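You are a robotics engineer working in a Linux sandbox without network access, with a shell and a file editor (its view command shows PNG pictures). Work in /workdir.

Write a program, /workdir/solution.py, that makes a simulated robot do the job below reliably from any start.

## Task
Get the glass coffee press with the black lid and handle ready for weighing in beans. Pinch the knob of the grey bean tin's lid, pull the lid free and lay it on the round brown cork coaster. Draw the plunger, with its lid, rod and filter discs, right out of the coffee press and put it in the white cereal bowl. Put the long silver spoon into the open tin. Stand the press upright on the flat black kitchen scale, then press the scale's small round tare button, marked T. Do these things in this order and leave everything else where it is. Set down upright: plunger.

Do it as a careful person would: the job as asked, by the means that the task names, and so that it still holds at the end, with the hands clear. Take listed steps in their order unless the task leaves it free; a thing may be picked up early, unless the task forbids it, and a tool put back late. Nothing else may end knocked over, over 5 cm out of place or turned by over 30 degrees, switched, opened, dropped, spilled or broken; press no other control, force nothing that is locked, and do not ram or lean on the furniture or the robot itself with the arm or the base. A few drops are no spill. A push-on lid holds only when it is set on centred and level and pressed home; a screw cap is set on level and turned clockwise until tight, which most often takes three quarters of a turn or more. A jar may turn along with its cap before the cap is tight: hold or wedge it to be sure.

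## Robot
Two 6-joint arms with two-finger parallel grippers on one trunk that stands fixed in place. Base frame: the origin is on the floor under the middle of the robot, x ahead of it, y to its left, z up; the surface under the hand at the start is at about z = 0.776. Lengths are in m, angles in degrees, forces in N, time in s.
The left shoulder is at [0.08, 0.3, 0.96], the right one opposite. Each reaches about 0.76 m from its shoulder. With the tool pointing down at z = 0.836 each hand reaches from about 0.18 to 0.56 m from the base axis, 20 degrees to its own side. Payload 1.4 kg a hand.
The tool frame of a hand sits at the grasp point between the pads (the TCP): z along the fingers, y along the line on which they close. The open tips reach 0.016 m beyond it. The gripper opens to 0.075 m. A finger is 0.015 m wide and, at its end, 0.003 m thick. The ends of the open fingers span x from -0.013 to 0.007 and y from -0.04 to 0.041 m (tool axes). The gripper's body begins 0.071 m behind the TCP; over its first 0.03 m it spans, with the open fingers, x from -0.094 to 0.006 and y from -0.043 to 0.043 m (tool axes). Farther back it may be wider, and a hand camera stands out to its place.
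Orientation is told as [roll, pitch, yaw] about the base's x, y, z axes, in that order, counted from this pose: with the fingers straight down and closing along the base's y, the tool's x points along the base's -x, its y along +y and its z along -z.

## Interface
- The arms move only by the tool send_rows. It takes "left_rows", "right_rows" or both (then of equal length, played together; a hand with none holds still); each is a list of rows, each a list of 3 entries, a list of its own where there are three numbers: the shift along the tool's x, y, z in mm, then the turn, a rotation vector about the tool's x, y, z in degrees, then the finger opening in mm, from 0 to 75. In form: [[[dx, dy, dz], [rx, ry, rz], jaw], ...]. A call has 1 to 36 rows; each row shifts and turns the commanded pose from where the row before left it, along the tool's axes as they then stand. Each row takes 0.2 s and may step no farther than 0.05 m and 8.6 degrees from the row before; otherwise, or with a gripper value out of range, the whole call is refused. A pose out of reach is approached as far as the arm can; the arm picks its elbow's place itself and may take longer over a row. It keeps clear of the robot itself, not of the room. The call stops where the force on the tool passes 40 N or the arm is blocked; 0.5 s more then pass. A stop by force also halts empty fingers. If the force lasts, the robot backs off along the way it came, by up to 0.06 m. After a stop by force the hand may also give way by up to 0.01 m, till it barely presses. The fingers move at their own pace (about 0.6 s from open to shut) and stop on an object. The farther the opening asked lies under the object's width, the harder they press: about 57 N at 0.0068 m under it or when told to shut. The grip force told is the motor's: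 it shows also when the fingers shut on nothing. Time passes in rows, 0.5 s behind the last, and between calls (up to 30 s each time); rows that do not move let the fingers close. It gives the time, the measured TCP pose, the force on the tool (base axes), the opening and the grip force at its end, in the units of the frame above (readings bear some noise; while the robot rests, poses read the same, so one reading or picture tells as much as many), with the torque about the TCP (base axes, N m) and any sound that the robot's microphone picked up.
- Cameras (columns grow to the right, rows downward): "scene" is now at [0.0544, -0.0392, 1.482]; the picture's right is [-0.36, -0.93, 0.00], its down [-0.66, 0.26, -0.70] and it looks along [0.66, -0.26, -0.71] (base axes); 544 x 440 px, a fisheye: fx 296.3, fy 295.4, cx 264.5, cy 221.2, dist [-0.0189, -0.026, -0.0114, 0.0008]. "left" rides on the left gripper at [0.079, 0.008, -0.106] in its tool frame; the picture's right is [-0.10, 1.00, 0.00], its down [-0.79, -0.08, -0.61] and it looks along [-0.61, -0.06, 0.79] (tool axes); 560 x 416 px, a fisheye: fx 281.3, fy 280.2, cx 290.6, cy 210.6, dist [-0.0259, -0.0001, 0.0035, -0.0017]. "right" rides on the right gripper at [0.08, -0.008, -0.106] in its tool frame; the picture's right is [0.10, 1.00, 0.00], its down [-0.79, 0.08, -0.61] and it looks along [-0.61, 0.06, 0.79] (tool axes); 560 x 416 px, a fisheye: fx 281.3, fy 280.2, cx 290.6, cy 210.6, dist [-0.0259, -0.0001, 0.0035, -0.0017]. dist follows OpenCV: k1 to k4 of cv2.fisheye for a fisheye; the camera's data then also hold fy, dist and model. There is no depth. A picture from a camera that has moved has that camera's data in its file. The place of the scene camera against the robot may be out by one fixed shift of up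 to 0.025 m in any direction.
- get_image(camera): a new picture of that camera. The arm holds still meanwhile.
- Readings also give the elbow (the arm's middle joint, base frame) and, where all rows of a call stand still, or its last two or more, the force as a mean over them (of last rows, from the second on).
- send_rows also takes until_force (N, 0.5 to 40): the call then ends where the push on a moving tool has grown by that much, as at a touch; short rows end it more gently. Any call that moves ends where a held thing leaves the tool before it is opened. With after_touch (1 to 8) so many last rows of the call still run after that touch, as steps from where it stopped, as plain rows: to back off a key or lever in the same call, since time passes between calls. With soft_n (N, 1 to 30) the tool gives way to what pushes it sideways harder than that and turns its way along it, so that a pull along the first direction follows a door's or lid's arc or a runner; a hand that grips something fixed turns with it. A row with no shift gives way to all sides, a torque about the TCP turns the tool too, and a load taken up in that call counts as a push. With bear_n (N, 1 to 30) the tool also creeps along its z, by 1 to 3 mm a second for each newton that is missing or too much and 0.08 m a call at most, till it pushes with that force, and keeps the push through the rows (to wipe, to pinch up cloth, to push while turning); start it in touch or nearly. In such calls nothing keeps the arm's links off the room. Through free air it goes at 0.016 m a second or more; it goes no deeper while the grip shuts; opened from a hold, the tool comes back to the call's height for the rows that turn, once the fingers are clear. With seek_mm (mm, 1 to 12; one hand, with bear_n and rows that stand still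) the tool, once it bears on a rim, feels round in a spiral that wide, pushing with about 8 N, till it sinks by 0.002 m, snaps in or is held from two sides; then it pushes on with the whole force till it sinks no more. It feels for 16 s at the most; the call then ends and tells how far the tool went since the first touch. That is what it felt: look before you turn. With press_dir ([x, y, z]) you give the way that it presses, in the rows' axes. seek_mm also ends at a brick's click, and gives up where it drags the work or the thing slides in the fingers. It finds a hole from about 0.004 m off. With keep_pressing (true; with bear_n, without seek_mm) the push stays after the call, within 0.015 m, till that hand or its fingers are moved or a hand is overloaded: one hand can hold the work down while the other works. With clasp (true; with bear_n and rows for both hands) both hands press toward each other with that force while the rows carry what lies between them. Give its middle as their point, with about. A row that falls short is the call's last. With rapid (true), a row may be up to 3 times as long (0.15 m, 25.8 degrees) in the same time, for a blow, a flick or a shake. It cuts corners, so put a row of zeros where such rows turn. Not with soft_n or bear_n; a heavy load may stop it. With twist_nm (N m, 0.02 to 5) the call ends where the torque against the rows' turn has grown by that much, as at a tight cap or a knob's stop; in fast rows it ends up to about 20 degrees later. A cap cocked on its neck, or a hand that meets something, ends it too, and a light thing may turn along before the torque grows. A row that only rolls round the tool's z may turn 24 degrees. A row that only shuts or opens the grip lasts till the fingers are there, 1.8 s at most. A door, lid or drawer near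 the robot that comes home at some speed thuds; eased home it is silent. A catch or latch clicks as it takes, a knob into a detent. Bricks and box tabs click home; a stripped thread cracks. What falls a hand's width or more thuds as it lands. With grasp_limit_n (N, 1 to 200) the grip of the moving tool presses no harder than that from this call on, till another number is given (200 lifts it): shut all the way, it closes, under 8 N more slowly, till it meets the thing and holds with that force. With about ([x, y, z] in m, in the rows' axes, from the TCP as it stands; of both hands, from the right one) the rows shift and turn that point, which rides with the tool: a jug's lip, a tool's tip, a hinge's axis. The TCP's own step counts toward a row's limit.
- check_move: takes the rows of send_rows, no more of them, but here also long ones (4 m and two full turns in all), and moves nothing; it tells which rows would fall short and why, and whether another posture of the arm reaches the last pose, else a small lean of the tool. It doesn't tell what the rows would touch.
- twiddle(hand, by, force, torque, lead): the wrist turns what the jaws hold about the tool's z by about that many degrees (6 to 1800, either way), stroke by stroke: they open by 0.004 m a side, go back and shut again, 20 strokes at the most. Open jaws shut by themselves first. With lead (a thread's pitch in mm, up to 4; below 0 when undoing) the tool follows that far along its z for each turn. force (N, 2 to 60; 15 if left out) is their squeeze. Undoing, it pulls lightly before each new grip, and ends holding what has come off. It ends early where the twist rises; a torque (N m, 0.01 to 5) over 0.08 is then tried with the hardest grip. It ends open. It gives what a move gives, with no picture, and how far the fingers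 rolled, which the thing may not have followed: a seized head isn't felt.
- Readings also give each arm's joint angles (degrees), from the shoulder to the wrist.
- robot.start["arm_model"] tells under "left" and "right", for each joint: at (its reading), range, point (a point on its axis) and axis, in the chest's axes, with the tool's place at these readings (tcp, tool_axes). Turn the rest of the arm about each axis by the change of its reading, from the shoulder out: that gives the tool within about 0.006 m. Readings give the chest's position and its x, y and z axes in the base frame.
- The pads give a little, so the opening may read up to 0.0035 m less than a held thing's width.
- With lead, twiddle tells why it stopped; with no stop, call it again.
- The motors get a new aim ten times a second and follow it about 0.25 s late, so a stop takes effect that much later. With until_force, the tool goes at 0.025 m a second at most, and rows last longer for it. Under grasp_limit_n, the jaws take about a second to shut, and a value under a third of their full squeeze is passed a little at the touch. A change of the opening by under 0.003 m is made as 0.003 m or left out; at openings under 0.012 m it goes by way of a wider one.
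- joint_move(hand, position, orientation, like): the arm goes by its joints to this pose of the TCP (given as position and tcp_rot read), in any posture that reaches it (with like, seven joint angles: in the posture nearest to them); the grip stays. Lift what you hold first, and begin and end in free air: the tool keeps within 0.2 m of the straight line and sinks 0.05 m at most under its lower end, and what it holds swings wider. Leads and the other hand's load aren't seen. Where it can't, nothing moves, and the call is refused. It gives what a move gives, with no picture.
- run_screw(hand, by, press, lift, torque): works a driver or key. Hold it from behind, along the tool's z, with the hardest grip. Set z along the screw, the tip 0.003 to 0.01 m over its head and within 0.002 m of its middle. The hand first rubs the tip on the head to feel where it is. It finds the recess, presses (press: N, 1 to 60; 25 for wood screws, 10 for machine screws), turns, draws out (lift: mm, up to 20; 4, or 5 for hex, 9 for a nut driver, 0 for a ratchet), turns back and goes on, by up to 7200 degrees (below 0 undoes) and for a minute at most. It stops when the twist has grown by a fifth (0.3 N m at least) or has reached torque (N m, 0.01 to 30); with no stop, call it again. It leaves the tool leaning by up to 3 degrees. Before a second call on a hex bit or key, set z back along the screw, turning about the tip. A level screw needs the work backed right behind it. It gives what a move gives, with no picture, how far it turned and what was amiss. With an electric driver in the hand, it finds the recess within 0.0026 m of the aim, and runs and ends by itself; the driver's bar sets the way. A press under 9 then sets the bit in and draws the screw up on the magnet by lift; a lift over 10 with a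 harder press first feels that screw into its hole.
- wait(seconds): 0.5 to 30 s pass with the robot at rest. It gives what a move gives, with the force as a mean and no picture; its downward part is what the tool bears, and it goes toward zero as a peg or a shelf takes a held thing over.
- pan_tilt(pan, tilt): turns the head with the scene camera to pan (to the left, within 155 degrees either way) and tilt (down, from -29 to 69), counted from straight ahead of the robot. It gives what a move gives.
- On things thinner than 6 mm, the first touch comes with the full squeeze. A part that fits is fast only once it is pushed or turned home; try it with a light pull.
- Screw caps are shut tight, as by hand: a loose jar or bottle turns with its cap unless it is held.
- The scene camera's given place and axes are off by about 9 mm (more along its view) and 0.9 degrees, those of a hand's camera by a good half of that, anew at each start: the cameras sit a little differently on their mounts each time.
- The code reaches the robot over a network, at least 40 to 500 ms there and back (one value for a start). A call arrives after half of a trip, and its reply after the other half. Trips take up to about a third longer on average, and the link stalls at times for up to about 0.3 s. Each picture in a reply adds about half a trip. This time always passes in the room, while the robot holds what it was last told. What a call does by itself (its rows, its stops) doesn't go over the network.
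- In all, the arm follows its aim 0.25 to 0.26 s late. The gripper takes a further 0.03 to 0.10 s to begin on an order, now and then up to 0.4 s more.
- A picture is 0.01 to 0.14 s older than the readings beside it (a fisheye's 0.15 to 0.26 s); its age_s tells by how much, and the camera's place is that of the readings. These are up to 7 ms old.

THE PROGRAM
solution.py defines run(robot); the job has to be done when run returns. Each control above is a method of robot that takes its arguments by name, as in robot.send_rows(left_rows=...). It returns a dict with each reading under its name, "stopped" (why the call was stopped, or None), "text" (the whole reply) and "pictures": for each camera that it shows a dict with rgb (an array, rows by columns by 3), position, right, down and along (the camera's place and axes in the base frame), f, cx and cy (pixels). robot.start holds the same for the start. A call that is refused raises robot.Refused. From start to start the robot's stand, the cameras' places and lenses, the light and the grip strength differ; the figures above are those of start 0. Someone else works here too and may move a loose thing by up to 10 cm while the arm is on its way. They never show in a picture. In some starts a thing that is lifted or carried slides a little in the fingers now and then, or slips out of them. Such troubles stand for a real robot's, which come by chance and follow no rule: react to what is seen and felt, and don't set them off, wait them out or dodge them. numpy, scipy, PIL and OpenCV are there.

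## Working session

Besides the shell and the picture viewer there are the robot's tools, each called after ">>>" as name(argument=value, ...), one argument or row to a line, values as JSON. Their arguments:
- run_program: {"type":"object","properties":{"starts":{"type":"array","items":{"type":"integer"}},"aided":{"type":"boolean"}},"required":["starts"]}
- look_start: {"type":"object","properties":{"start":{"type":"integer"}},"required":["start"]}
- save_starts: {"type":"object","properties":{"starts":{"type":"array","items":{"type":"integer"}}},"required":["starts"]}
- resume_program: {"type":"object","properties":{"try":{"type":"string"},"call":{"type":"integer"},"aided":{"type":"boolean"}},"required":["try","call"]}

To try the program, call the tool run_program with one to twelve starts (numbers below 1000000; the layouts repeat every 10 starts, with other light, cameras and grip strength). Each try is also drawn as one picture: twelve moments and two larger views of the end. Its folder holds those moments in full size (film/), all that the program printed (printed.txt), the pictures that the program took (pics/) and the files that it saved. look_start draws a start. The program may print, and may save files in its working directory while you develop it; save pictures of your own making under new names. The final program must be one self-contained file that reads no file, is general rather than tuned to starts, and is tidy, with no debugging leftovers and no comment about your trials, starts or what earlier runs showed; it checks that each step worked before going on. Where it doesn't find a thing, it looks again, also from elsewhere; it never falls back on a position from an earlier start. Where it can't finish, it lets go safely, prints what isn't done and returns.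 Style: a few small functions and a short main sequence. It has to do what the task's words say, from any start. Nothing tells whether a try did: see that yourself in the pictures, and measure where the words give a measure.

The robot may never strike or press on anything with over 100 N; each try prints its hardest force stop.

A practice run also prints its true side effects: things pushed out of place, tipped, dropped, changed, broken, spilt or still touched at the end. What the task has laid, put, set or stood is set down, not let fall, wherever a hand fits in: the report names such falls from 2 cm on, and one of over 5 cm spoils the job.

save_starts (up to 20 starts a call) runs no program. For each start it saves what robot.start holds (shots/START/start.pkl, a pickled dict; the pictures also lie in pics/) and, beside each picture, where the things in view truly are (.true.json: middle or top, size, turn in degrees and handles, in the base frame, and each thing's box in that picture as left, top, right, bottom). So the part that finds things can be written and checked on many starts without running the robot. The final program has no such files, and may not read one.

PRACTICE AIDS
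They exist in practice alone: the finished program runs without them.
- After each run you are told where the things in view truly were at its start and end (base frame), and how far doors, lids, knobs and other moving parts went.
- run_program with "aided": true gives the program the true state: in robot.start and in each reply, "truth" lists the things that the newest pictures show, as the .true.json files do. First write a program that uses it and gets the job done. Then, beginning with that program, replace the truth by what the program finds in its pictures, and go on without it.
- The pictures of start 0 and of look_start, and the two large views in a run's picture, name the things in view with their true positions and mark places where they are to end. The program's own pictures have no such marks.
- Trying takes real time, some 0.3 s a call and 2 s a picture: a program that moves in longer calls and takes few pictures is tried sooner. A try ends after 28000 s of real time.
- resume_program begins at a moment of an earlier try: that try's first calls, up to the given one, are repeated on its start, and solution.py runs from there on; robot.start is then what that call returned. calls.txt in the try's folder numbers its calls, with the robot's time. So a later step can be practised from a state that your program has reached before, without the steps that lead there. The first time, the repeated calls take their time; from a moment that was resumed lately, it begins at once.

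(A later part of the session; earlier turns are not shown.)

```bash
cd /workdir && wc -l src/*.py && cat src/p1_geometry.py src/p2_vision.py
```

```text
  183 src/p1_geometry.py
  337 src/p2_vision.py
  188 src/p3_search.py
  126 src/p4_plan.py
  144 src/p5_rig.py
  358 src/p6_job.py
 1336 total
"""Gets a coffee press ready for weighing in beans.

Things are found by fitting their outlines to the pictures. The same fits calibrate the arms and the
cameras, so all poses below are true poses (4 x 4, base frame, metres) unless called readings.
"""
import copy
import itertools
import operator
from contextlib import suppress
from dataclasses import dataclass, replace

import cv2
import numpy as np
from scipy.spatial.transform import Rotation

SIDE = {"left": 1, "right": -1}
UP = np.array([0.0, 0.0, 1.0])
first = operator.itemgetter(0)


class Trouble(Exception):
    """A step did not go as planned."""


# ---------------------------------------------------------------- poses and arm geometry

UPPER_ARM, FOREARM, WRIST, ELBOW_CRANK = 0.264, 0.2522, 0.074, np.radians(13.76)
HAND = np.array([0.044, 0.0, 0.1664])
JOINT_MIN = np.radians([-148, -88, 24, -88, 2, -118])
JOINT_MAX = np.radians([173, 118, 175, 88, 178, 118])


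def shift(x=0.0, y=0.0, z=0.0):
    pose = np.eye(4)
    pose[:3, 3] = x, y, z
    return pose


def spin(axis, angle):
    """Turn about the x (0), y (1) or z (2) axis, in radians."""
    pose, i, j = np.eye(4), (axis + 1) % 3, (axis + 2) % 3
    pose[i, i] = pose[j, j] = np.cos(angle)
    pose[j, i] = np.sin(angle)
    pose[i, j] = -pose[j, i]
    return pose


def from_twist(twist):
    pose = shift(*twist[:3])
    pose[:3, :3] = cv2.Rodrigues(np.array(twist[3:], float))[0]
    return pose


def to_twist(pose):
    return np.r_[pose[:3, 3], Rotation.from_matrix(pose[:3, :3]).as_rotvec()]


def inverse(pose):
    return np.linalg.inv(pose)


def apply(pose, points):
    return np.asarray(points) @ pose[:3, :3].T + pose[:3, 3]


def unit(vectors):
    return vectors / (np.linalg.norm(vectors, axis=-1, keepdims=True) + 1e-12)


def gap(a, b):
    """Distance (m) and angle (degrees) between two poses."""
    cosine = (np.sum(a[:3, :3] * b[:3, :3]) - 1) / 2
    return np.linalg.norm(a[:3, 3] - b[:3, 3]), np.degrees(np.arccos(np.clip(cosine, -1, 1)))


def tilt_of(pose):
    return np.degrees(np.arccos(np.clip(pose[2, 2], -1, 1)))


def pointing(heading, tilt, roll=0.0):
    """Tool orientation: fingers raised by tilt from straight down toward heading, then rolled (degrees)."""
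    return spin(2, np.radians(heading)) @ spin(1, np.radians(180 - tilt)) @ spin(2, np.radians(roll))


def line(a, b, step=0.02, turn=6.0):
    """Poses along the straight way from a (left out) to b."""
    distance, angle = gap(a, b)
    count, twist = int(max(distance / step, angle / turn)) + 1, to_twist(inverse(a) @ b)
    return [a @ from_twist(twist * (i + 1) / count) for i in range(count)]


def shoulder(hand):
    return np.array([0.06, 0.3 * SIDE[hand], 0.96])


def bearing(hand, point):
    x, y = point[:2] - shoulder(hand)[:2]
    return np.degrees(np.arctan2(y, x))


def links(hand, q):
    """Frames of the shoulder, the elbow, the two wrist joints and the tool."""
    side = SIDE[hand]
    upper = shift(*shoulder(hand)) @ spin(2, -side * q[0]) @ shift(0.02) @ spin(1, q[1])
    fore = upper @ shift(z=UPPER_ARM) @ spin(1, q[2] - ELBOW_CRANK)
    pitch = fore @ shift(z=FOREARM) @ spin(1, q[3] + ELBOW_CRANK)
    yaw = pitch @ shift(z=WRIST) @ spin(0, -side * (q[4] - np.pi / 2))
    return upper, fore, pitch, yaw, yaw @ spin(2, -side * q[5]) @ shift(*HAND)


def solve_joints(hand, pose):
    """Joint angles for a tool pose; the elbow comes out straight where it is out of reach."""
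    side = SIDE[hand]
    wrist = apply(pose, -HAND) - shoulder(hand)
    heading = np.arctan2(wrist[1], wrist[0])
    axes = spin(2, -heading) @ pose
    yaw, pitch = np.arcsin(np.clip(axes[1, 2], -1, 1)), np.arctan2(axes[0, 2], axes[2, 2]) % (2 * np.pi)
    rest = spin(0, yaw) @ spin(1, -pitch) @ axes
    out, up = np.hypot(*wrist[:2]) - 0.02 - WRIST * np.sin(pitch), wrist[2] - WRIST * np.cos(pitch)
    span = np.hypot(out, up)
    bend = np.arccos(np.clip((span ** 2 - UPPER_ARM ** 2 - FOREARM ** 2) / (2 * UPPER_ARM * FOREARM), -1, 1))
    lean = np.arctan2(out, up) - np.arctan2(FOREARM * np.sin(bend), UPPER_ARM + FOREARM * np.cos(bend))
    return np.array([-side * heading, lean, bend + ELBOW_CRANK, pitch - lean - bend - ELBOW_CRANK,
                     np.pi / 2 + side * yaw, -side * np.arctan2(rest[1, 0], rest[0, 0])])


# ---------------------------------------------------------------- shapes: lists of (convex points, tone)

DARK, LIGHT, BROWN, GREY, UNSEEN = range(5)


def lathe(profile, x=0.0, y=0.0, widen=1.0):
    """Points of a round solid from (radius, height) pairs, all given in mm."""
    angle = np.linspace(0, 2 * np.pi, 48, endpoint=False)
    rings = [np.c_[x + r * np.cos(angle), y + widen * r * np.sin(angle), np.full(48, z)] for r, z in profile]
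    return np.vstack(rings) / 1000


def slab(width, depth, corner, heights, x=0.0, y=0.0):
    ring = [(corner, z) for z in heights]
    return np.vstack([lathe(ring, x + i * (width / 2 - corner), y + j * (depth / 2 - corner))
                      for i in (-1, 1) for j in (-1, 1)])


def tube(path, radius, width):
    angle = np.linspace(-1.4, 1.4, 7)
    balls = [lathe(zip(radius * np.cos(angle), z + radius * np.sin(angle)), x, 0, width / radius)[::3] for x, z in path]
    return [np.vstack(pair) for pair in zip(balls, balls[1:])]


def gripper(opening):
    tip = [(5.5, 0, 17.7), (5.5, 3.5, 17.7), (-10.3, 0, 10), (6, 0, -10.2), (6, 8.1, -10.2), (-48.7, 2.8, -30), (0, 0, -30)]
    root = [(6, 8.1, -10.2), (0, 0, -10.2), (6, 24, -48), (6, 24, -78), (6, 0, -78), (-48.7, 2.8, -30),
            (-94, 2.8, -52), (-94, 0, -78), (-94, 20, -78)]
    fingers = [(np.array(part) / 1000 + [0, opening / 2, 0]) * [1, side, 1] for side in (-1, 1) for part in (tip, root)]
    return [(part, DARK) for part in fingers + [slab(100, 96, 1, [-60, -150], x=-44)]]


# The lid and the plunger have their origin in the knob, all other things in the middle of their foot.
SHAPES = {
    "coaster": [(lathe([(50, 0), (50, 6)]), BROWN)],
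    "tin": [(lathe([(45.5, 0), (45.5, 90)]), GREY)],
    "lid": [(lathe([(6, -5), (10.6, -2), (10.6, 2.6), (8, 4.5)]), BROWN), (lathe([(5, -13), (5, -5)]), BROWN),
            (lathe([(48, -38.5), (48, -23.5), (42, -17.5), (5, -13)]), GREY)],
    "plunger": [(lathe([(5, -11), (14.3, -5.7), (15.3, 6), (10, 9.5)]), DARK),
                (lathe([(48.6, -42.3), (48.6, -31), (42, -27), (3, -25)]), DARK), (lathe([(43.5, -58), (43.5, -42)]), DARK),
                (lathe([(2, -180), (2, -120), (2, -58)]), UNSEEN), (lathe([(43, -193), (43, -180)]), UNSEEN)],
    "press": [(lathe([(46, 0), (49, 4), (49, 48.2)]), DARK), (lathe([(48.8, 127.2), (48.8, 148.7)]), DARK),
              *((part, DARK) for part in tube([(50, 141.4), (81, 141.4), (92, 136.4), (97, 125.4),
                                               (97, 58.7), (92, 47.7), (81, 42.7), (50, 42.7)], 6.8, 10.1)),
              (lathe([(47, 48), (47, 90), (47, 173)]), UNSEEN)],
    "bowl": [(lathe([(28.5, 0), (46.2, 12), (61.3, 28), (71.2, 48), (74.9, 66), (73.9, 68)]), LIGHT)],
    "scale": [(slab(62.6, 25.7, 0.1, [18], y=-85), LIGHT), (slab(170, 220, 20.5, [2.4, 18]), DARK)],
    "spoon": [(lathe([(12, 0), (30, 12)], x=64, widen=0.65), GREY), (slab(128, 12, 5, [0, 16], x=-30), GREY)],
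}
FOOT = {"lid": 0.039, "plunger": 0.193}
BUTTON = np.array([0.055, -0.086, 0.020])
FINGERTIP = np.array([0.003, 0.0, 0.0165])


def spoon_handle(along):
    """Points on the middle line of the spoon's handle, which rises toward the bowl."""
    return np.c_[along, 0 * along, np.interp(along, [-0.075, 0.018], [0.0015, 0.0165])]

# ---------------------------------------------------------------- pictures and outlines

def sample(image, pixels):
    return cv2.remap(image, pixels.astype(np.float32), None, cv2.INTER_LINEAR, borderMode=cv2.BORDER_REPLICATE)


def blur(image, width):
    return cv2.GaussianBlur(image, (0, 0), width)


def read_pose(readings, hand):
    pose = shift(*readings[hand + "_position"])
    pose[:3, :3] = Rotation.from_euler("xyz", readings[hand + "_tcp_rot"], degrees=True).as_matrix()
    return pose @ pointing(0, 0)


class View:
    """A fisheye picture with the readings that go with it."""

    def __init__(self, camera, picture, readings):
        self.camera = camera
        self.focal, self.centre = np.array([picture["f"], picture["fy"]]), np.array([picture["cx"], picture["cy"]])
        self.bend = np.r_[np.array(picture["dist"])[::-1], 1.0]
        self.opening = {hand: readings[hand + "_width"] for hand in SIDE}
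        self.mount = shift(*picture["position"])
        self.mount[:3, :3] = Rotation.from_matrix(np.c_[picture["right"], picture["down"], picture["along"]]).as_matrix()
        if camera in SIDE:
            self.mount = inverse(read_pose(readings, camera)) @ self.mount
        rgb = np.asarray(picture["rgb"], np.float32)
        red, green, blue = np.moveaxis(np.log(blur(rgb, 0.7) + 25), 2, 0)
        self.maps = np.dstack([(red + green + blue) / 3, red - blue, (red + blue) / 2 - green])
        offset = (np.dstack(np.indices(red.shape)[::-1]) - self.centre) / self.focal
        self.lit = cv2.erode((np.linalg.norm(offset, axis=2) < 1.02).astype(np.float32), np.ones((5, 5)), borderValue=0)

    def project(self, points):
        """Pixels of points given in the camera's axes."""
        radius = np.hypot(points[..., 0], points[..., 1]) + 1e-12
        angle = np.arctan2(radius, points[..., 2])
        bent = angle * np.polyval(self.bend, np.minimum(angle, 1.2) ** 2)
        return points[..., :2] * (bent / radius)[..., None] * self.focal + self.centre

    def paint(self, mask, points):
        """Clears the mask where a convex solid (camera's axes) covers the picture."""
        points = points[points[:, 2] > 0.005]
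        if len(points) > 2:
            hull = points[cv2.convexHull((points[:, :2] / points[:, 2:]).astype(np.float32), returnPoints=False)[:, 0]]
            rim = np.linspace(hull, np.roll(hull, -1, 0), 6, endpoint=False, axis=1).reshape(-1, 3)
            cv2.fillPoly(mask, [np.round(self.project(rim)).astype(np.int32)], 0)


def outline(shape, eye, count):
    """Points on a shape's outline as seen from eye, with their outward directions and tones."""
    shape = [part for part in shape if part[1] != UNSEEN]
    ahead = unit(np.mean([points.mean(0) for points, _ in shape], 0) - eye)
    across = unit(np.cross(ahead, np.eye(3)[np.argmin(abs(ahead))]))
    axes = np.c_[across, np.cross(ahead, across)]

    def flat(points):
        return (points - eye) @ axes / np.maximum((points - eye) @ ahead, 1e-3)[:, None]

    def outside(spots, hull):
        corners = flat(hull)
        sides, offsets = np.roll(corners, -1, 0) - corners, spots[:, None] - corners
        return (sides[:, 0] * offsets[..., 1] - sides[:, 1] * offsets[..., 0]).min(1) < 0

    hulls = [p[cv2.convexHull((flat(p) * 1000).astype(np.float32), returnPoints=False)[:, 0]] for p, _ in shape]
    marks = [np.r_[0, np.cumsum(np.linalg.norm(unit(np.roll(h, -1, 0) - eye) - unit(h - eye), axis=1))] for h in hulls]
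    step, found = sum(mark[-1] for mark in marks) / count, []
    for i, (hull, mark) in enumerate(zip(hulls, marks)):
        along = np.arange(step / 2, mark[-1], step)
        k = np.searchsorted(mark, along) - 1
        side = (np.roll(hull, -1, 0) - hull)[k]
        points = hull[k] + side * ((along - mark[k]) / (mark[k + 1] - mark[k]))[:, None]
        outward = unit(np.cross(side, points - eye))
        keep, spots = np.ones(len(points), bool), flat(points + outward * 0.001)
        for j, other in enumerate(hulls):
            if j < i or (j > i and shape[j][1] == shape[i][1]):
                keep &= outside(spots, other)
        found.append((points[keep], outward[keep], np.full(keep.sum(), shape[i][1])))
    return [np.concatenate(column) for column in zip(*found)]


def contrast(step, tone):
    """How clearly a step (inside less outside) looks like the edge of that tone; 1 is plain to see."""
    if tone == GREY:
        return np.hypot(step[..., 0] / 0.05, step[..., 2] / 0.02)
    return step[..., 1] / 0.06 if tone == BROWN else step[..., 0] / (0.06 if tone == LIGHT else -0.08)


def find_edges(view, clear, points, outward, tones, reach):
    """The likeliest edge within reach (px) across each outline point: pixel, normal, weight and whether in view."""
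    pixels = view.project(points)
    normals = unit(view.project(points + outward * 1e-4) - pixels)
    offsets = np.arange(-reach - 1.5, reach + 1.6, 0.5)
    spots = pixels[:, None] + normals[:, None] * offsets[:, None]
    values, usable = sample(view.maps, spots), sample(clear, spots) > 0.99
    steps, strength = values[:, :-4] - values[:, 4:], np.zeros((len(points), len(offsets) - 4))
    for tone in set(tones):
        strength[tones == tone] = np.maximum(contrast(steps[tones == tone], tone), 0)
    before, here, after = strength[:, :-2], strength[:, 1:-1], strength[:, 2:]
    peaks = here * (here >= before) * (here > after) * usable[:, :-6] * usable[:, 6:]
    best = np.arange(len(points)), np.argmax(np.tanh(peaks / 1.5) * np.exp(-(offsets[3:-3] / reach) ** 2), 1)
    nudge = (after[best] - before[best]) / np.maximum(2 * here[best] - before[best] - after[best], 1e-6)
    offset = offsets[3:-3][best[1]] + 0.25 * np.clip(nudge, -1, 1)
    seen = usable[:, len(offsets) // 2 - 3] & usable[:, len(offsets) // 2 + 3]
    return pixels + normals * offset[:, None], normals, np.tanh(peaks[best]) ** 2 * seen, seen


# ---------------------------------------------------------------- what is known of the robot and the counter

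def spread(shifts, turns):
    """Standard deviations of a twist, from mm and degrees."""
    return np.r_[np.broadcast_to(shifts, 3) / 1000, np.radians(np.broadcast_to(turns, 3))]


def arm_balls(hand, q):
    """Balls (x, y, z, radius) that cover an arm with its camera, up to the fingers."""
    upper, fore, pitch, yaw, tool = links(hand, q)
    parts = [(upper, [(0, 0, z) for z in (0, 0.07, 0.14, 0.2, 0.264)], 0.052),
             (fore, [(-0.05, 0, 0.03), (-0.04, 0, 0.09), (-0.025, 0, 0.15), (-0.012, 0, 0.2)], 0.045),
             (pitch, [(0, 0, 0), (-0.065, 0, WRIST), (0, 0, WRIST)], 0.042), (yaw, [(0, 0, 0.04)], 0.036),
             (tool, [(-0.02, 0, -0.1), (-0.068, 0, -0.1)], 0.044), (tool, [(0.088, 0, -0.122), (0.05, 0, -0.125)], 0.02)]
    return np.vstack([np.c_[apply(frame, points), np.full(len(points), radius)] for frame, points, radius in parts])


class World:
    """One Gaussian estimate of the counter's height, the robot's errors and the things' poses."""

    SLACK = spread(2.0, 0.4)

    def __init__(self, readings):
        self.slots, self.mean, self.cov = {}, np.zeros(0), np.zeros((0, 0))
        self.holder, self.base = {}, {}
        self.first = {hand: solve_joints(hand, read_pose(readings, hand)) for hand in SIDE}
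        self.joints, self.last_seen = dict(self.first), dict(self.first)
        self.reset("counter", [0.012])
        self.mean[self.slots["counter"]] = 0.775
        self.reset("scene mount", spread([6, 6, 12], 0.7))
        self.reset("scene base", [0.01] * 3)
        for hand in SIDE:
            self.reset(hand + " mount", spread([2.5, 2.5, 6], 0.35))
            self.reset(hand + " base", [0.004] * 3)
            self.reset(hand + " joints", np.radians([0.5, 0.8, 1.5, 3, 2.5, 3.5]))
            self.reset(hand + " slack", self.SLACK)

    def reset(self, name, deviations):
        if name not in self.slots:
            self.slots[name] = np.arange(len(deviations)) + len(self.mean)
            self.mean, self.cov = np.pad(self.mean, (0, len(deviations))), np.pad(self.cov, (0, len(deviations)))
        self.fade(name, 0.0, np.asarray(deviations))

    def fade(self, name, kept, deviations):
        slot = self.slots[name]
        self.mean[slot] *= kept
        self.cov[slot] *= kept
        self.cov[:, slot] *= kept
        self.loosen(name, deviations * np.sqrt(1 - kept ** 2))

    def loosen(self, name, deviations):
        self.cov[self.slots[name], self.slots[name]] += deviations ** 2

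    def allow_slip(self, name):
        """Allows for a held thing having slid and swung between the pads."""
        seat, slot = self.seat(name), self.slots[name]
        self.loosen(name, spread(3.5, 3.5))
        for motion in (shift(x=0.01), spin(1, 0.2)):
            twist = to_twist(inverse(seat) @ motion @ seat)
            self.cov[np.ix_(slot, slot)] += np.outer(twist, twist)

    def put(self, name, holder, seat, deviations):
        """Notes a thing's pose on what carries it: a hand, another thing or the counter."""
        self.holder[name], self.base[name] = holder, seat
        self.reset(name, deviations)

    def supposing(self, *placement):
        trial = copy.deepcopy(self)
        trial.put(*placement)
        return trial

    def forget(self, name):
        self.holder.pop(name, None)

    def known(self, name):
        return name in (*SIDE, "counter") or (name in self.holder and self.known(self.holder[name]))

    def riders(self, name):
        return [other for other, holder in self.holder.items() if holder == name]

    @property
    def things(self):
        return [name for name in self.holder if self.known(name)]

    @property
    def counter(self):
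        return self.mean[self.slots["counter"][0]]

    def drift(self, hand, state):
        """Shift of the whole arm; the joints' errors leave the fingertips in place in the first posture."""
        q = self.first[hand]
        moved = links(hand, q + state[self.slots[hand + " joints"]])[-1] - links(hand, q)[-1]
        return state[self.slots[hand + " base"]] - moved[:3, 3]

    def seat(self, name, state=None):
        return self.base[name] @ from_twist((self.mean if state is None else state)[self.slots[name]])

    def pose(self, name, state=None):
        """Pose of the base, the counter, a hand's tool or a thing."""
        state = self.mean if state is None else state
        if name in SIDE:
            tool = links(name, self.joints[name] + state[self.slots[name + " joints"]])[-1]
            return shift(*self.drift(name, state)) @ tool @ from_twist(state[self.slots[name + " slack"]])
        if name in SHAPES:
            return self.pose(self.holder[name], state) @ self.seat(name, state)
        return shift(z=state[self.slots[name][0]]) if name == "counter" else shift()

    def joints_for(self, hand, pose):
        """The joint readings at which the tool truly has this pose."""
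        pose = shift(*-self.drift(hand, self.mean)) @ pose @ from_twist(-self.mean[self.slots[hand + " slack"]])
        return solve_joints(hand, pose) - self.mean[self.slots[hand + " joints"]]

    def in_camera(self, view, names, state):
        stand = self.pose(view.camera, state) if view.camera in SIDE else shift(*state[self.slots["scene base"]])
        camera = inverse(stand @ view.mount @ from_twist(state[self.slots[view.camera + " mount"]]))
        return [camera @ self.pose(name, state) for name in names]

    def clear_mask(self, view, name=None, spared=()):
        """Where neither the robot nor another thing hides this thing's outline (without one: the counter)."""
        mask = view.lit.copy()
        if name in SIDE:
            return mask
        names = ["base", *SIDE, *self.things]
        poses = dict(zip(names, self.in_camera(view, names, self.mean)))
        ball = lathe([(700, -700), (1000, 0), (700, 700)])[::4]
        for hand in SIDE:
            for points, _ in gripper(view.opening[hand]):
                view.paint(mask, apply(poses[hand], points))
            if hand != view.camera:
                for *centre, radius in arm_balls(hand, self.joints[hand]):
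                    view.paint(mask, apply(poses["base"], centre) + ball * radius)
        for other in set(self.things) - {name, *spared}:
            in_front = name in (None, self.holder[other]) or (
                other != self.holder[name] and np.linalg.norm(poses[other][:3, 3]) < np.linalg.norm(poses[name][:3, 3]))
            for points, tone in SHAPES[other]:
                if (in_front and tone != UNSEEN) or (tone == DARK and name in ("press", "plunger", "scale")):
                    view.paint(mask, apply(poses[other], points))
        return cv2.erode(mask, np.ones((5, 5)))

    def contour(self, view, name, pose):
        eye = inverse(pose)[:3, 3]
        if name not in SIDE:
            return outline(SHAPES[name], eye, 70 + 25 * len(SHAPES[name]))
        points, outward, tones = outline(gripper(view.opening[name])[:4], eye, 300)
        near_tip = (points[:, 2] > -0.042) & (points[:, 0] > -0.048)
        return points[near_tip], outward[near_tip], tones[near_tip]

    def slopes(self, view, names):
        """How each thing's pose in the camera changes with the state."""
        slopes = np.zeros((len(names), 6, len(self.mean)))
        back = [inverse(pose) for pose in self.in_camera(view, names, self.mean)]
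        owners = {view.camera, "counter", *names, *(self.holder.get(name) for name in names)}
        for i in np.concatenate([slot for name, slot in self.slots.items() if name.split()[0] in owners]):
            state = self.mean.copy()
            state[i] += 1e-5
            for k, pose in enumerate(self.in_camera(view, names, state)):
                slopes[k, :, i] = (pose @ back[k])[[0, 1, 2, 2, 0, 1], [3, 3, 3, 1, 2, 0]] / 1e-5
        return slopes

    def align(self, view, masks, slopes, state, reaches):
        """Pulls the outlines onto the edges. Gives the state, its covariance and for each thing
        its matched points, its points in view and the matched share of its weakest tone."""
        names = list(masks)
        contours = [self.contour(view, name, pose) for name, pose in zip(names, self.in_camera(view, names, state))]
        for reach in reaches:
            info, pull, scores = np.zeros_like(self.cov), np.zeros(len(state)), {}
            for name, pose, (points, outward, tones) in zip(names, self.in_camera(view, names, state), contours):
                points = apply(pose, points)
                edges, normals, weights, seen = find_edges(view, masks[name], points, outward @ pose[:3, :3].T, tones, reach)
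                misses = ((view.project(points[:, None] + 1e-5 * np.eye(4, 3)) - edges[:, None]) * normals[:, None]).sum(2)
                miss, gradient = misses[:, 3], (misses[:, :3] - misses[:, 3:]) / 1e-5
                rows = np.c_[gradient, np.cross(points, gradient)] @ slopes[name]
                hits = weights * np.exp(-(miss / 1.5) ** 2)
                weakest = min((hits[tones == tone].sum() + 2) / (seen[tones == tone].sum() + 2) for tone in set(tones))
                scores[name] = hits.sum(), seen.sum(), weakest
                weights = weights / (1 + (miss / (0.6 * reach)) ** 2) ** 2 / (0.6 * reach) ** 2
                info += rows.T @ (rows * weights[:, None])
                pull += rows.T @ (weights * (rows @ (state - self.mean) - miss))
            cov = np.linalg.solve(np.eye(len(state)) + self.cov @ info, self.cov)
            state = self.mean + cov @ pull
        return state, (cov + cov.T) / 2, scores

    def fit(self, view, names):
        """The best alignment of these things from several guesses, as many as the doubt about them calls for."""
        masks = {name: self.clear_mask(view, name) for name in names}
        slopes = dict(zip(names, self.slopes(view, names)))
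        doubt = 0.0
        for name, pose in zip(names, self.in_camera(view, names, self.mean)):
            sway = slopes[name][:3] + np.cross(slopes[name][3:].T, pose[:3, 3]).T
            doubt = max(doubt, np.sqrt(np.trace(sway @ self.cov @ sway.T)) / np.linalg.norm(pose[:3, 3]) * view.focal[0])
        guesses = np.random.default_rng(0).multivariate_normal(self.mean, self.cov, int(min(doubt, 20)), check_valid="ignore")
        reaches = [reach for reach in (20, 14, 14, 10, 10, 7, 7, 5, 4, 3) if reach <= max(1.5 * doubt, 7)]
        tries = [self.align(view, masks, slopes, guess, reaches) for guess in (self.mean, *guesses)]
        firmness = np.linalg.pinv(self.cov, rcond=1e-12, hermitian=True)

        def merit(result):
            change = result[0] - self.mean
            return sum(score[0] for score in result[2].values()) - 0.5 * change @ firmness @ change

        return self.align(view, masks, slopes, max(tries, key=merit)[0], (4, 3, 3))

    def observe(self, view, names):
        """Takes in those of the named things that match the picture, and tells which these are."""
        while names:
            state, cov, scores = self.fit(view, names)
            good = [name for name, (hits, seen, weakest) in scores.items() if hits > max(12, 0.45 * seen) and weakest > 0.3]
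            if good == names:
                self.mean, self.cov = state, cov
                break
            names = good
        return names

    def in_view(self, view):
        """Things of which enough of the outline should show in the picture."""
        names = [name for name in self.things if name != "spoon"]
        shown = []
        for name, pose in zip(names, self.in_camera(view, names, self.mean)):
            if pose[2, 3] > 0:
                pixels = view.project(apply(pose, self.contour(view, name, pose)[0]))
                if sample(self.clear_mask(view, name), pixels[None]).mean() > 0.25:
                    shown.append(name)
        return shown

    def age(self, hand):
        """The arm's small errors change with its posture."""
        self.fade(hand + " slack", np.exp(-np.linalg.norm(self.joints[hand] - self.last_seen[hand]) - 0.03), self.SLACK)
        self.last_seen[hand] = self.joints[hand]
```

```bash
cd /workdir && cat src/p3_search.py src/p4_plan.py
```

```text
# ---------------------------------------------------------------- searching the counter

def square(half, step):
    """Level offsets on a grid."""
    ticks = np.arange(-half, half + step / 2, step)
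    return np.array(list(itertools.product(ticks, ticks, [0.0])))


class Search:
    """Scores many poses of one thing in one picture by its outline, as a start for the fit."""

    pivot = np.zeros(3)

    def __init__(self, world, view, name):
        self.view, self.camera = view, world.in_camera(view, ["base"], world.mean)[0]
        clear = world.clear_mask(view, name if world.known(name) else None, world.riders(name))
        self.image = np.where(clear[..., None] > 0, view.maps, np.nan)
        self.shape = [(apply(world.seat(rider), points), tone) for rider in world.riders(name) if rider != "spoon"
                      for points, tone in SHAPES[rider]] + SHAPES[name]

    def probe(self, pose, offsets, points):
        """The picture's values at the thing's points (columns), for each offset of its pose (rows)."""
        points = apply(self.camera @ pose, points) + (offsets @ self.camera[:3, :3].T)[:, None]
        return sample(self.image, self.view.project(points.astype(np.float32)))

    def score(self, pose, offsets, rough):
        count = 40 + 10 * len(self.shape)
        points, outward, tones = outline(self.shape, inverse(self.camera @ pose)[:3, 3], count)
        outward = outward * (0.007 if rough else 0.004)
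        inside, outside = self.probe(pose, offsets, points - outward), self.probe(pose, offsets, points + outward)
        steps, clutter, scores = inside - outside, outside - np.roll(outside, 1, 1), []
        for tone in set(tones):
            edge, noise = (np.tanh(contrast(values[:, tones == tone], tone) / 3) for values in (steps, clutter))
            scores.append(np.nan_to_num(edge - 0.5 * abs(noise)).mean(1))
        return np.mean(scores, 0) * min(2 * len(points) / count, 1)

    def best(self, poses, offsets, rough, count):
        """The best (score, pose) pairs among these poses at these offsets, each at a place of its own."""
        scores = np.array([self.score(pose, offsets, rough) for pose in poses])
        places, found = np.array(poses)[:, None, :3, 3] + offsets, []
        for _ in range(count):
            i, k = np.unravel_index(np.argmax(scores), scores.shape)
            found.append((scores[i, k], shift(*offsets[k]) @ poses[i]))
            scores[np.linalg.norm(places - places[i, k], axis=2) < 0.04] = -1
        return found

    def polish(self, pose, turns, half=0.012):
        pivot = shift(*apply(pose, self.pivot))
        poses = [pivot @ spin(2, turn) @ inverse(pivot) @ pose for turn in np.radians(turns)]
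        return self.best(poses, square(half, 0.003), False, 1)[0]

    def everywhere(self, stance, rough_turns, fine_turns):
        """Likely (score, pose) pairs within the arms' reach, the best first."""
        tiles = [tile for tile in square(1.0, 0.2) + stance[2, 3] * UP
                 if min(np.linalg.norm(tile - shoulder(hand)) for hand in SIDE) < 0.95
                 and unit(apply(self.camera, tile))[2] > 0.5]
        poses = [shift(*tile[:2]) @ spin(2, turn) @ stance for tile in tiles for turn in np.radians(rough_turns)]
        found = [self.polish(pose, fine_turns) for _, pose in self.best(poses, square(0.095, 0.01), True, 8)]
        return sorted(found, key=first, reverse=True)


def strip(begin, end, *sides):
    """Points along the spoon and to its sides, given in mm."""
    return np.vstack([spoon_handle(np.linspace(begin, end, 9) / 1000) + [0, y / 1000, 0] for y in sides])


class SpoonSearch(Search):
    """The mirroring spoon has no steady outline: it shows as fine detail and glints on the plain counter."""

    pivot = np.array([0.064, 0, 0])
    blob = [lathe([(8, 8), (17, 10)], x=64)[::4]], [lathe([(42, 0), (54, 0)], x=64)[::3]]
    whole = ([strip(36, 92, -8, -4, 0, 4, 8), strip(-30, 25, -3, 0, 3), strip(-92, -35, -4, 0, 4),
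              strip(46, 82, 11, 16), strip(46, 82, -11, -16)],
             [strip(104, 130, -8, 0, 8), strip(40, 90, -40, -33, 33, 40), strip(-30, 24, -20, -15, 15, 20),
              strip(-100, -35, -20, -14, 14, 20), strip(-135, -104, -3, 3)])

    def __init__(self, world, view):
        super().__init__(world, view, "spoon")
        light = view.maps[..., 0]
        clear = cv2.erode(np.isfinite(self.image[..., 0]).astype(np.uint8), np.ones((7, 7))) > 0
        detail = blur(abs(blur(light, 0.8) - blur(light, 2)), 1.3)
        detail = np.tanh((detail / max(3.5 * np.median(detail[clear]), 0.01)) ** 2)
        glints = cv2.morphologyEx(light, cv2.MORPH_TOPHAT, np.ones((15, 15)))
        self.image = np.where(clear[..., None], np.dstack([detail, glints, light]), np.nan)

    def match(self, pose, offsets, pattern):
        """How well the strips on the spoon are filled with detail, and those around it are free of it."""
        filled, free = ([self.probe(pose, offsets, points)[..., 0] for points in strips] for strips in pattern)
        shares = [np.nan_to_num(values, nan=0.55).mean(1) for values in filled + [1 - values for values in free]]
        return (np.mean(shares, 0) + np.min(shares, 0)) / 2

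    def score(self, pose, offsets, rough):
        filled, free = pattern = self.blob if rough else self.whole
        glints = [np.nan_to_num(self.probe(pose, offsets, points)[..., 1]).max(1) for points in filled[:3]]
        uneven = np.ma.masked_invalid(self.probe(pose, offsets, np.vstack(free))[..., 2]).std(1).filled(1)
        return self.match(pose, offsets, pattern) * (0.6 + np.minimum(glints, 0.4).mean(0)) - uneven

    def sideways(self, pose):
        """The best (score, pose) close beside a pose; the score is nil if the spoon has moved along its length."""
        steps = np.array(list(itertools.product(np.linspace(-0.1, 0.1, 21), np.linspace(-0.024, 0.024, 33), [0])))
        turns = np.radians(range(-8, 9))
        scores = np.array([self.match(pose @ spin(2, turn), steps @ pose[:3, :3].T, self.whole) for turn in turns])
        scores -= 0.15 * abs(turns)[:, None] + 0.2 * np.linalg.norm(steps, axis=1)
        i, k = np.unravel_index(np.argmax(scores), scores.shape)
        return scores[i, k] * (abs(steps[k, 0]) < 0.035), pose @ shift(y=steps[k, 1]) @ spin(2, turns[i])


SEATED, DROPPED = spread(1.0, 0.3), spread(5.0, 4.0)
NESTS = {"lid": ("tin", shift(z=0.115)), "plunger": ("press", shift(z=0.215))}
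PLACES = {"lid": ("coaster", shift(z=0.006 + FOOT["lid"])), "plunger": ("bowl", shift(z=0.0145 + FOOT["plunger"])),
          "press": ("scale", shift(0, 0.018, 0.018))}
TURNS = {"press": (range(0, 360, 45), range(0, 360, 8)), "scale": (range(0, 360, 12), range(-8, 9, 2)),
         "spoon": ([0], range(0, 360, 3))}


def sliding(name, distance):
    """Doubt about a thing that may have slid by some mm on what it stands on."""
    return spread([distance, distance, 0.05], [0.01, 0.01, distance / 2 if name in TURNS else 0.01])


def guesses(world, view, name):
    """Where a lost thing may be: (score, pose, what carries it, doubt), on other things first."""
    rough_turns, fine_turns = TURNS.get(name, ([0], [0]))
    for holder, seat in (perches[name] for perches in (PLACES, NESTS) if name in perches):
        if world.known(holder):
            trial = world.supposing(name, holder, seat, DROPPED)
            yield *Search(trial, view, name).polish(trial.pose(name), fine_turns, 0.03), holder, DROPPED
    if name != "plunger":
        found = Search(world, view, name).everywhere(shift(z=world.counter + FOOT.get(name, 0)), rough_turns, fine_turns)
        marks, radius = ([name], 0.25) if world.known(name) else (world.things, 0.45)
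        near = [pair for pair in found if min((gap(pair[1], world.pose(mark))[0] for mark in marks), default=0) < radius]
        for score, pose in near[:2]:
            yield score, pose, "counter", sliding(name, 15)


def locate(world, view, name):
    """Looks for a thing, with what it carries, everywhere in the picture, and tells whether it is found."""
    names, trials = [name, *(set(world.riders(name)) - {"spoon"})], []
    for score, pose, holder, doubt in guesses(world, view, name):
        if score > (0.27 if holder == "counter" else 0.12):
            trial = world.supposing(name, holder, inverse(world.pose(holder)) @ pose, doubt)
            hits, seen, _ = np.sum(list(trial.fit(view, names)[2].values()), 0)
            if hits > 0.52 * (seen + 2):
                trials.append((score + hits / seen, trial))
    _, trial = max(trials, key=first, default=(0, None))
    found = trial is not None and name in trial.observe(view, names)
    if found:
        vars(world).update(vars(trial))
    return found


def note_spoon(world, score, pose):
    """Takes a sighting of the lying spoon if it is good enough, and tells whether it is."""
    if score > 0.5:
        world.put("spoon", "counter", shift(z=-world.counter) @ pose, sliding("spoon", 3))
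    return score > 0.5


def sight_spoon(world, view):
    """The likeliest (score, pose) of the lying spoon; far from the tin it is less likely."""
    found = SpoonSearch(world, view).everywhere(shift(z=world.counter), *TURNS["spoon"])
    return max(((score - 0.4 * max(gap(pose, world.pose("tin"))[0] - 0.3, 0), pose) for score, pose in found), key=first)


def patch(world, view, image, name, xs, ys, height):
    """An image's values on a level grid on a thing."""
    points = np.dstack([*np.meshgrid(xs, ys), np.full((len(ys), len(xs)), height)])
    return sample(image, view.project(apply(world.in_camera(view, [name], world.mean)[0], points)))


def spoon_in_tin(world, view):
    """Whether the spoon shows as a light streak across the tin's dark mouth."""
    ticks = np.linspace(-0.04, 0.04, 41)
    mouth = np.hypot(*np.meshgrid(ticks, ticks)) < 0.037
    light, clear = (patch(world, view, image, "tin", ticks, ticks, 0.09)
                    for image in (view.maps[..., 0], world.clear_mask(view, "tin", ["spoon"])))
    streaks = cv2.morphologyEx(blur(light, 1), cv2.MORPH_TOPHAT, np.ones((11, 11))) * clear
    return np.percentile(streaks[mouth], 98) > (0.28 if world.holder.get("spoon") == "tin" else 0.55)


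def shows_zero(world, view):
    """Whether the scale's display holds a short reading, which leaves both of its ends blank."""
    ticks = np.linspace(-0.027, 0.027, 55)
    light = patch(world, view, view.maps[..., 0], "scale", ticks, np.linspace(-0.093, -0.077, 17), 0.018)
    ink = np.ptp(light, axis=0)
    return ink[abs(ticks) > 0.02].mean() < 0.4 * ink[abs(ticks) < 0.016].mean()


# ---------------------------------------------------------------- planning

STANDOFF = 0.045
DECK = [[0.06, y, 0.1, 0, 0.88] for y in np.linspace(-0.33, 0.33, 13)]
ARM_BASES = [[*shoulder(hand)[:2], 0.065, 0, 1.0] for hand in SIDE]


def cylinder(points):
    """The upright cylinder (x, y, radius, bottom, top) around some points."""
    low, high = points.min(0), points.max(0)
    middle = (low + high)[:2] / 2
    return [*middle, np.linalg.norm(points[:, :2] - middle, axis=1).max(), low[2], high[2]]


class Space:
    """Where one arm can go with what it holds, past the robot, the counter and all things but the spared ones."""

    def __init__(self, world, hand, opening, spared=()):
        self.world, self.hand = world, hand
        self.offsets, self.drift = world.mean[world.slots[hand + " joints"]], world.drift(hand, world.mean)
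        cylinders = [[0, 0, 9, 0, world.counter], *DECK, *ARM_BASES]
        carried = [(a + b) / 2 for points, _ in gripper(opening / 1000)[:4]
                   for a, b in itertools.combinations_with_replacement(points, 2)]
        for name in set(world.things) - set(spared):
            if world.holder[name] == hand:
                carried += [apply(world.seat(name), points[::4]) for points, _ in SHAPES[name]]
            else:
                cylinders += [cylinder(apply(world.pose(name), points)) for points, _ in SHAPES[name]]
        self.cylinders, self.points = np.array(cylinders), np.vstack(carried)

    def clearances(self, q):
        """How far the arm and its load are from each obstacle."""
        points = np.pad(apply(links(self.hand, q + self.offsets)[-1], self.points), ((0, 0), (0, 1)))
        balls = np.vstack([arm_balls(self.hand, q + self.offsets)[3:] + [0, 0, 0, 0.006], points])
        centres = balls[:, None, :3] + self.drift
        beside = np.linalg.norm(centres[..., :2] - self.cylinders[:, :2], axis=2) - self.cylinders[:, 2]
        beyond = np.maximum(self.cylinders[:, 3] - centres[..., 2], centres[..., 2] - self.cylinders[:, 4])
        distances = np.where(np.minimum(beside, beyond) > 0, np.hypot(beside, beyond), np.maximum(beside, beyond))
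        return (distances - balls[:, 3:]).min(0)

    def cost(self, poses, give=0.0):
        """How awkward the worst of these tool poses is; infinite if one can't be taken, but for some give (m)."""
        worst = 0.0
        for pose in poses:
            q = solve_joints(self.hand, shift(*-self.drift) @ pose) - self.offsets
            room = np.minimum(q - JOINT_MIN, JOINT_MAX - q).min()
            if room < -8 * give or (clearance := self.clearances(q).min()) < -give:
                return np.inf
            twisted = 0.6 * np.cos(q[4]) ** 2 + 0.1 * q[5] ** 2
            worst = max(worst, 3 * np.exp(-room / 0.15) + np.exp(-clearance / 0.01) + twisted)
        return worst

    def route(self, start, goal):
        """A short joint path that gives all obstacles a wide berth, by way of raised postures if need be."""
        def detours(q):
            pose = links(self.hand, q)[-1]
            raised = [backed(pose), *(shift(z=height) @ pose for height in (0.04, 0.08, 0.14, 0.22))]
            leaning = [q - np.radians([0, angle, 0, 0, 0, 0]) for angle in (8, 16, 30)]
            return [q, *np.clip([solve_joints(self.hand, pose) for pose in raised] + leaning, JOINT_MIN, JOINT_MAX)]

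        at_ends, least, best = np.minimum(self.clearances(start), self.clearances(goal)), np.inf, None
        berth = 0.01 if self.world.riders(self.hand) else 0.03  # a load is carried low
        paths = [[start, a, b, goal] for a in detours(start) for b in detours(goal)]
        for length, path in sorted(zip(np.linalg.norm(np.diff(paths, axis=1), axis=2).sum(1), paths), key=first):
            if length < least - 0.1:
                legs = [np.linspace(a, b, int(abs(b - a).max() / 0.05) + 2) for a, b in zip(path, path[1:])]
                room = np.min([self.clearances(q) for q in np.vstack(legs)], 0)
                cost = length + 6 * (np.exp(-room / berth) - np.exp(-at_ends / berth)).max()
                if cost < least and room.min() > min(0.008, at_ends.min() - 0.002):
                    least, best = cost, path[1:]
        if best is None:
            raise Trouble(f"there is no free way for the {self.hand} arm")
        return best


@dataclass
class Chore:
    """Moving one thing to its place."""
    thing: str
    place: str
    grips: list      # (cost, the tool's pose on the thing)
    seats: list      # (cost, the thing's pose on its place)
    opening: int     # mm, before and after the grip
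    widths: tuple    # least and most opening (m) of a good grip
    rise: float      # lift that frees the thing
    hover: float     # height from which it is lowered
    weight: float    # N
    leeway: float    # how far from a seat it may end
    slant: float = 0.0  # how much it advances along its x as it is lowered

    def lifted(self, pose, height):
        """The thing's pose at some height on its way down to this one."""
        return shift(*-height * self.slant * pose[:2, 0], height) @ pose


def backed(pose, distance=STANDOFF):
    return pose @ shift(z=-distance)


def best_seat(space, chore, grip, give=0.0):
    """The easiest way to set the thing down with this grip: (cost, seat)."""
    place, options = space.world.pose(chore.place), []
    for cost, seat in chore.seats:
        tool, hovering = place @ seat @ grip, chore.lifted(place @ seat, chore.hover) @ grip
        options.append((cost + space.cost([tool, hovering, backed(tool)], give), seat))
    return min(options, key=first)


def best_grip(world, chore, missed):
    """The hand and grip that suit both picking up and setting down, unlike those that have missed."""
    options, least, best, thing = [], np.inf, None, world.pose(chore.thing)
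    for hand in SIDE:
        here = Space(world, hand, 1000 * chore.widths[0], [chore.thing, world.holder[chore.thing]])
        there = Space(world, hand, 1000 * chore.widths[0], [chore.thing])
        for cost, grip in chore.grips:
            cost += sum(0.5 for other, old in missed if other == hand and gap(old, grip)[1] < 15)
            cost += here.cost([thing @ grip, backed(thing @ grip), shift(z=chore.rise) @ thing @ grip])
            options.append((cost, there, grip))
    for cost, there, grip in sorted(options, key=first):
        if cost < least - 0.3 and (total := cost + best_seat(there, chore, grip)[0]) < least:
            least, best = total, (there.hand, grip)
    if best is None:
        raise Trouble(f"no arm reaches both the {chore.thing} and the {chore.place}")
    return best
```

```bash
cd /workdir && cat src/p5_rig.py
```

```text
# ---------------------------------------------------------------- moving and looking

STIFFNESS = np.array([80, 80, 80, 10.5, 10.5, 10.5])  # N m for each radian that a joint gives way
FRICTION = np.radians([0.22, 0.6, 0.45, 0.55, 0.35, 0.35])  # how far a joint trails its aim
SLOW, STEADY, BRISK = 0.007, 0.018, 0.035  # m a row
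PARKINGS = np.radians([[-50, -14, 98, 66, 90, 0], [10, -45, 100, 85, 90, 0], [-110, -14, 98, 66, 90, 0]])
PEERING = np.radians([45, 35, 80, 55, 100])  # all joints but the first, with the hand's camera looking straight down


class Rig:
    """Drives the robot in true poses, making up for its soft joints."""

    def __init__(self, robot):
        self.robot, self.readings, self.world = robot, robot.start, World(robot.start)
        self.aim = dict(self.world.joints)
        self.jaw = dict.fromkeys(SIDE, 75)
        self.load = dict.fromkeys(SIDE, (0.0, np.zeros(3)))
        self.parkings, self.refuge, self.origin = list(PARKINGS), dict(self.aim), None

    def call(self, control, **arguments):
        try:
            self.readings = getattr(self.robot, control)(**arguments)
        except self.robot.Refused as refusal:
            raise Trouble(f"{control} was refused: {refusal}") from refusal
        self.world.joints = {hand: solve_joints(hand, read_pose(self.readings, hand)) for hand in SIDE}

    def sag(self, hand, q):
        """What has to be added to the joints' aims for them to bear the hand's load."""
        weight, point = self.load[hand]
        heights = np.array([apply(links(hand, q + step)[-1], point)[2] for step in 1e-5 * np.eye(7, 6)])
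        return weight * (heights[:6] - heights[6]) / 1e-5 / STIFFNESS

    def play(self, hand, aims, rest=0):
        """Sends one row for each of these joint aims, and then some rows that stand still."""
        aims = [self.aim[hand], *np.clip(aims, JOINT_MIN - np.radians([0, 0, 5, 0, 0, 0]), JOINT_MAX)]
        poses = [links(hand, q)[-1] for q in aims + aims[-1:] * rest]
        twists = [to_twist(inverse(a) @ b) for a, b in zip(poses, poses[1:])]
        rows = [[(1000 * twist[:3]).tolist(), np.degrees(twist[3:]).tolist(), self.jaw[hand]] for twist in twists]
        for done in range(0, len(rows), 36):
            self.call("send_rows", **{hand + "_rows": rows[done:done + 36]})
            stop = self.readings["stopped"] or next((key for key in self.readings if "out of reach" in key), None)
            if stop:
                self.aim[hand] = self.world.joints[hand] + self.sag(hand, self.world.joints[hand])
                raise Trouble(stop)
        self.aim[hand] = aims[-1]

    def follow(self, hand, path, pace):
        """Goes along a joint path, with the aims ahead of it by the friction and the sag."""
        q, aims = self.world.joints[hand], []
        lead = np.clip(self.aim[hand] - self.sag(hand, q) - q, -2.5 * FRICTION, 2.5 * FRICTION)
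        for goal in path:
            marks = [links(hand, mark)[-1] for mark in np.linspace(q, goal, 9)]
            count = 8 * np.max([np.divide(gap(a, b), (pace, 6.0)) for a, b in zip(marks, marks[1:])])
            for step in np.diff(np.linspace(q, goal, int(np.ceil(count - 0.01)) + 1), axis=0):
                q, lead = q + step, lead + np.clip(FRICTION * np.sign(step) - lead, -2 * abs(step), 2 * abs(step))
                aims.append(q + lead + self.sag(hand, q))
        if aims:
            self.play(hand, [(self.aim[hand] + aims[0]) / 2, *aims], rest=1)

    def nudge(self, hand, change):
        count = int(abs(change).max() / 0.025) + 2
        self.play(hand, np.linspace(self.aim[hand], self.aim[hand] + change, count)[1:], rest=1)

    def steer(self, hand, motion):
        """Moves the tool's aim, and so keeps up its push on what it touches; a stretched arm stops short."""
        change = solve_joints(hand, motion @ links(hand, self.aim[hand])[-1]) - self.aim[hand]
        self.nudge(hand, change / max(abs(change).max() / 0.09, 1))

    def move(self, hand, pose, pace=SLOW):
        """Moves the tool in a straight line."""
        path = [self.world.joints_for(hand, mark) for mark in line(self.world.pose(hand), pose, 0.9 * pace)]
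        self.follow(hand, path, pace)

    def settle(self, hand, pose):
        """Corrects what is left of the way to a pose in free air."""
        for _ in range(3):
            if gap(self.world.pose(hand), pose)[0] > 0.003:
                self.nudge(hand, np.clip(self.world.joints_for(hand, pose) - self.world.joints[hand], -0.03, 0.03))

    def bear(self, hand, weight, point=None):
        """Takes up a weight (N; below zero it presses down) at a point of the tool's frame."""
        q = self.world.joints[hand]
        before = self.sag(hand, q)
        self.load[hand] = weight, self.load[hand][1] if point is None else point
        self.nudge(hand, self.sag(hand, q) - before)

    def set_jaw(self, hand, opening):
        self.jaw[hand] = opening
        self.play(hand, [self.aim[hand]], rest=3)
        return self.readings[hand + "_width"]

    def travel(self, hand, goal):
        route = Space(self.world, hand, self.jaw[hand]).route(self.world.joints[hand], goal)
        self.follow(hand, route, STEADY if self.world.riders(hand) else BRISK)

    def swing(self, hand, posture):
        """Folds an empty arm up, high over the counter, and only then turns it to a folded posture."""
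        if abs(self.world.joints[hand] - posture).max() > 0.05:
            self.travel(hand, np.r_[self.world.joints[hand][0], posture[1:]])
            pose = links(hand, posture)[-1]
            angles = Rotation.from_matrix((pose @ inverse(pointing(0, 0)))[:3, :3]).as_euler("xyz", degrees=True)
            self.call("joint_move", hand=hand, position=pose[:3, 3].tolist(), orientation=angles.tolist(),
                      like=np.insert(np.degrees(posture), 2, 0).tolist())
            self.aim[hand] = posture

    def assume(self, hand, posture):
        """Takes an arm to a posture by any free way."""
        if not self.world.riders(hand) and abs(posture[0] - self.world.joints[hand][0]) > 0.4:
            self.swing(hand, np.r_[posture[0], PARKINGS[0][1:]])
        self.travel(hand, posture)

    def reach(self, hand, pose):
        self.assume(hand, np.clip(self.world.joints_for(hand, pose), JOINT_MIN, JOINT_MAX))

    def park(self):
        """Clears the scene camera's view; a hand that holds something goes back over where it took it."""
        for hand in SIDE:
            if self.world.riders(hand):
                self.travel(hand, self.refuge[hand])
            else:
                self.swing(hand, self.parkings[0])

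    def picture(self, camera):
        return View(camera, self.robot.get_image(camera=camera)["pictures"][camera], self.readings)

    def look(self, camera, wanted):
        """Refines all that a camera shows. Gives the view, and for each wanted thing in it whether it is in place."""
        world, view = self.world, self.picture(camera)
        if camera in SIDE:
            world.age(camera)
            if self.jaw[camera]:
                world.observe(view, [camera])
        shown = world.in_view(view)
        seen = world.observe(view, shown)
        for name in (*wanted, *world.riders(camera)):
            if name in shown and name not in seen:
                if world.holder[name] == camera:
                    world.allow_slip(name)
                else:
                    world.loosen(name, sliding(name, 8) if world.holder[name] == "counter" else DROPPED)
                seen = seen + world.observe(view, [name])
        return view, {name: name in seen for name in wanted if name in shown}
```

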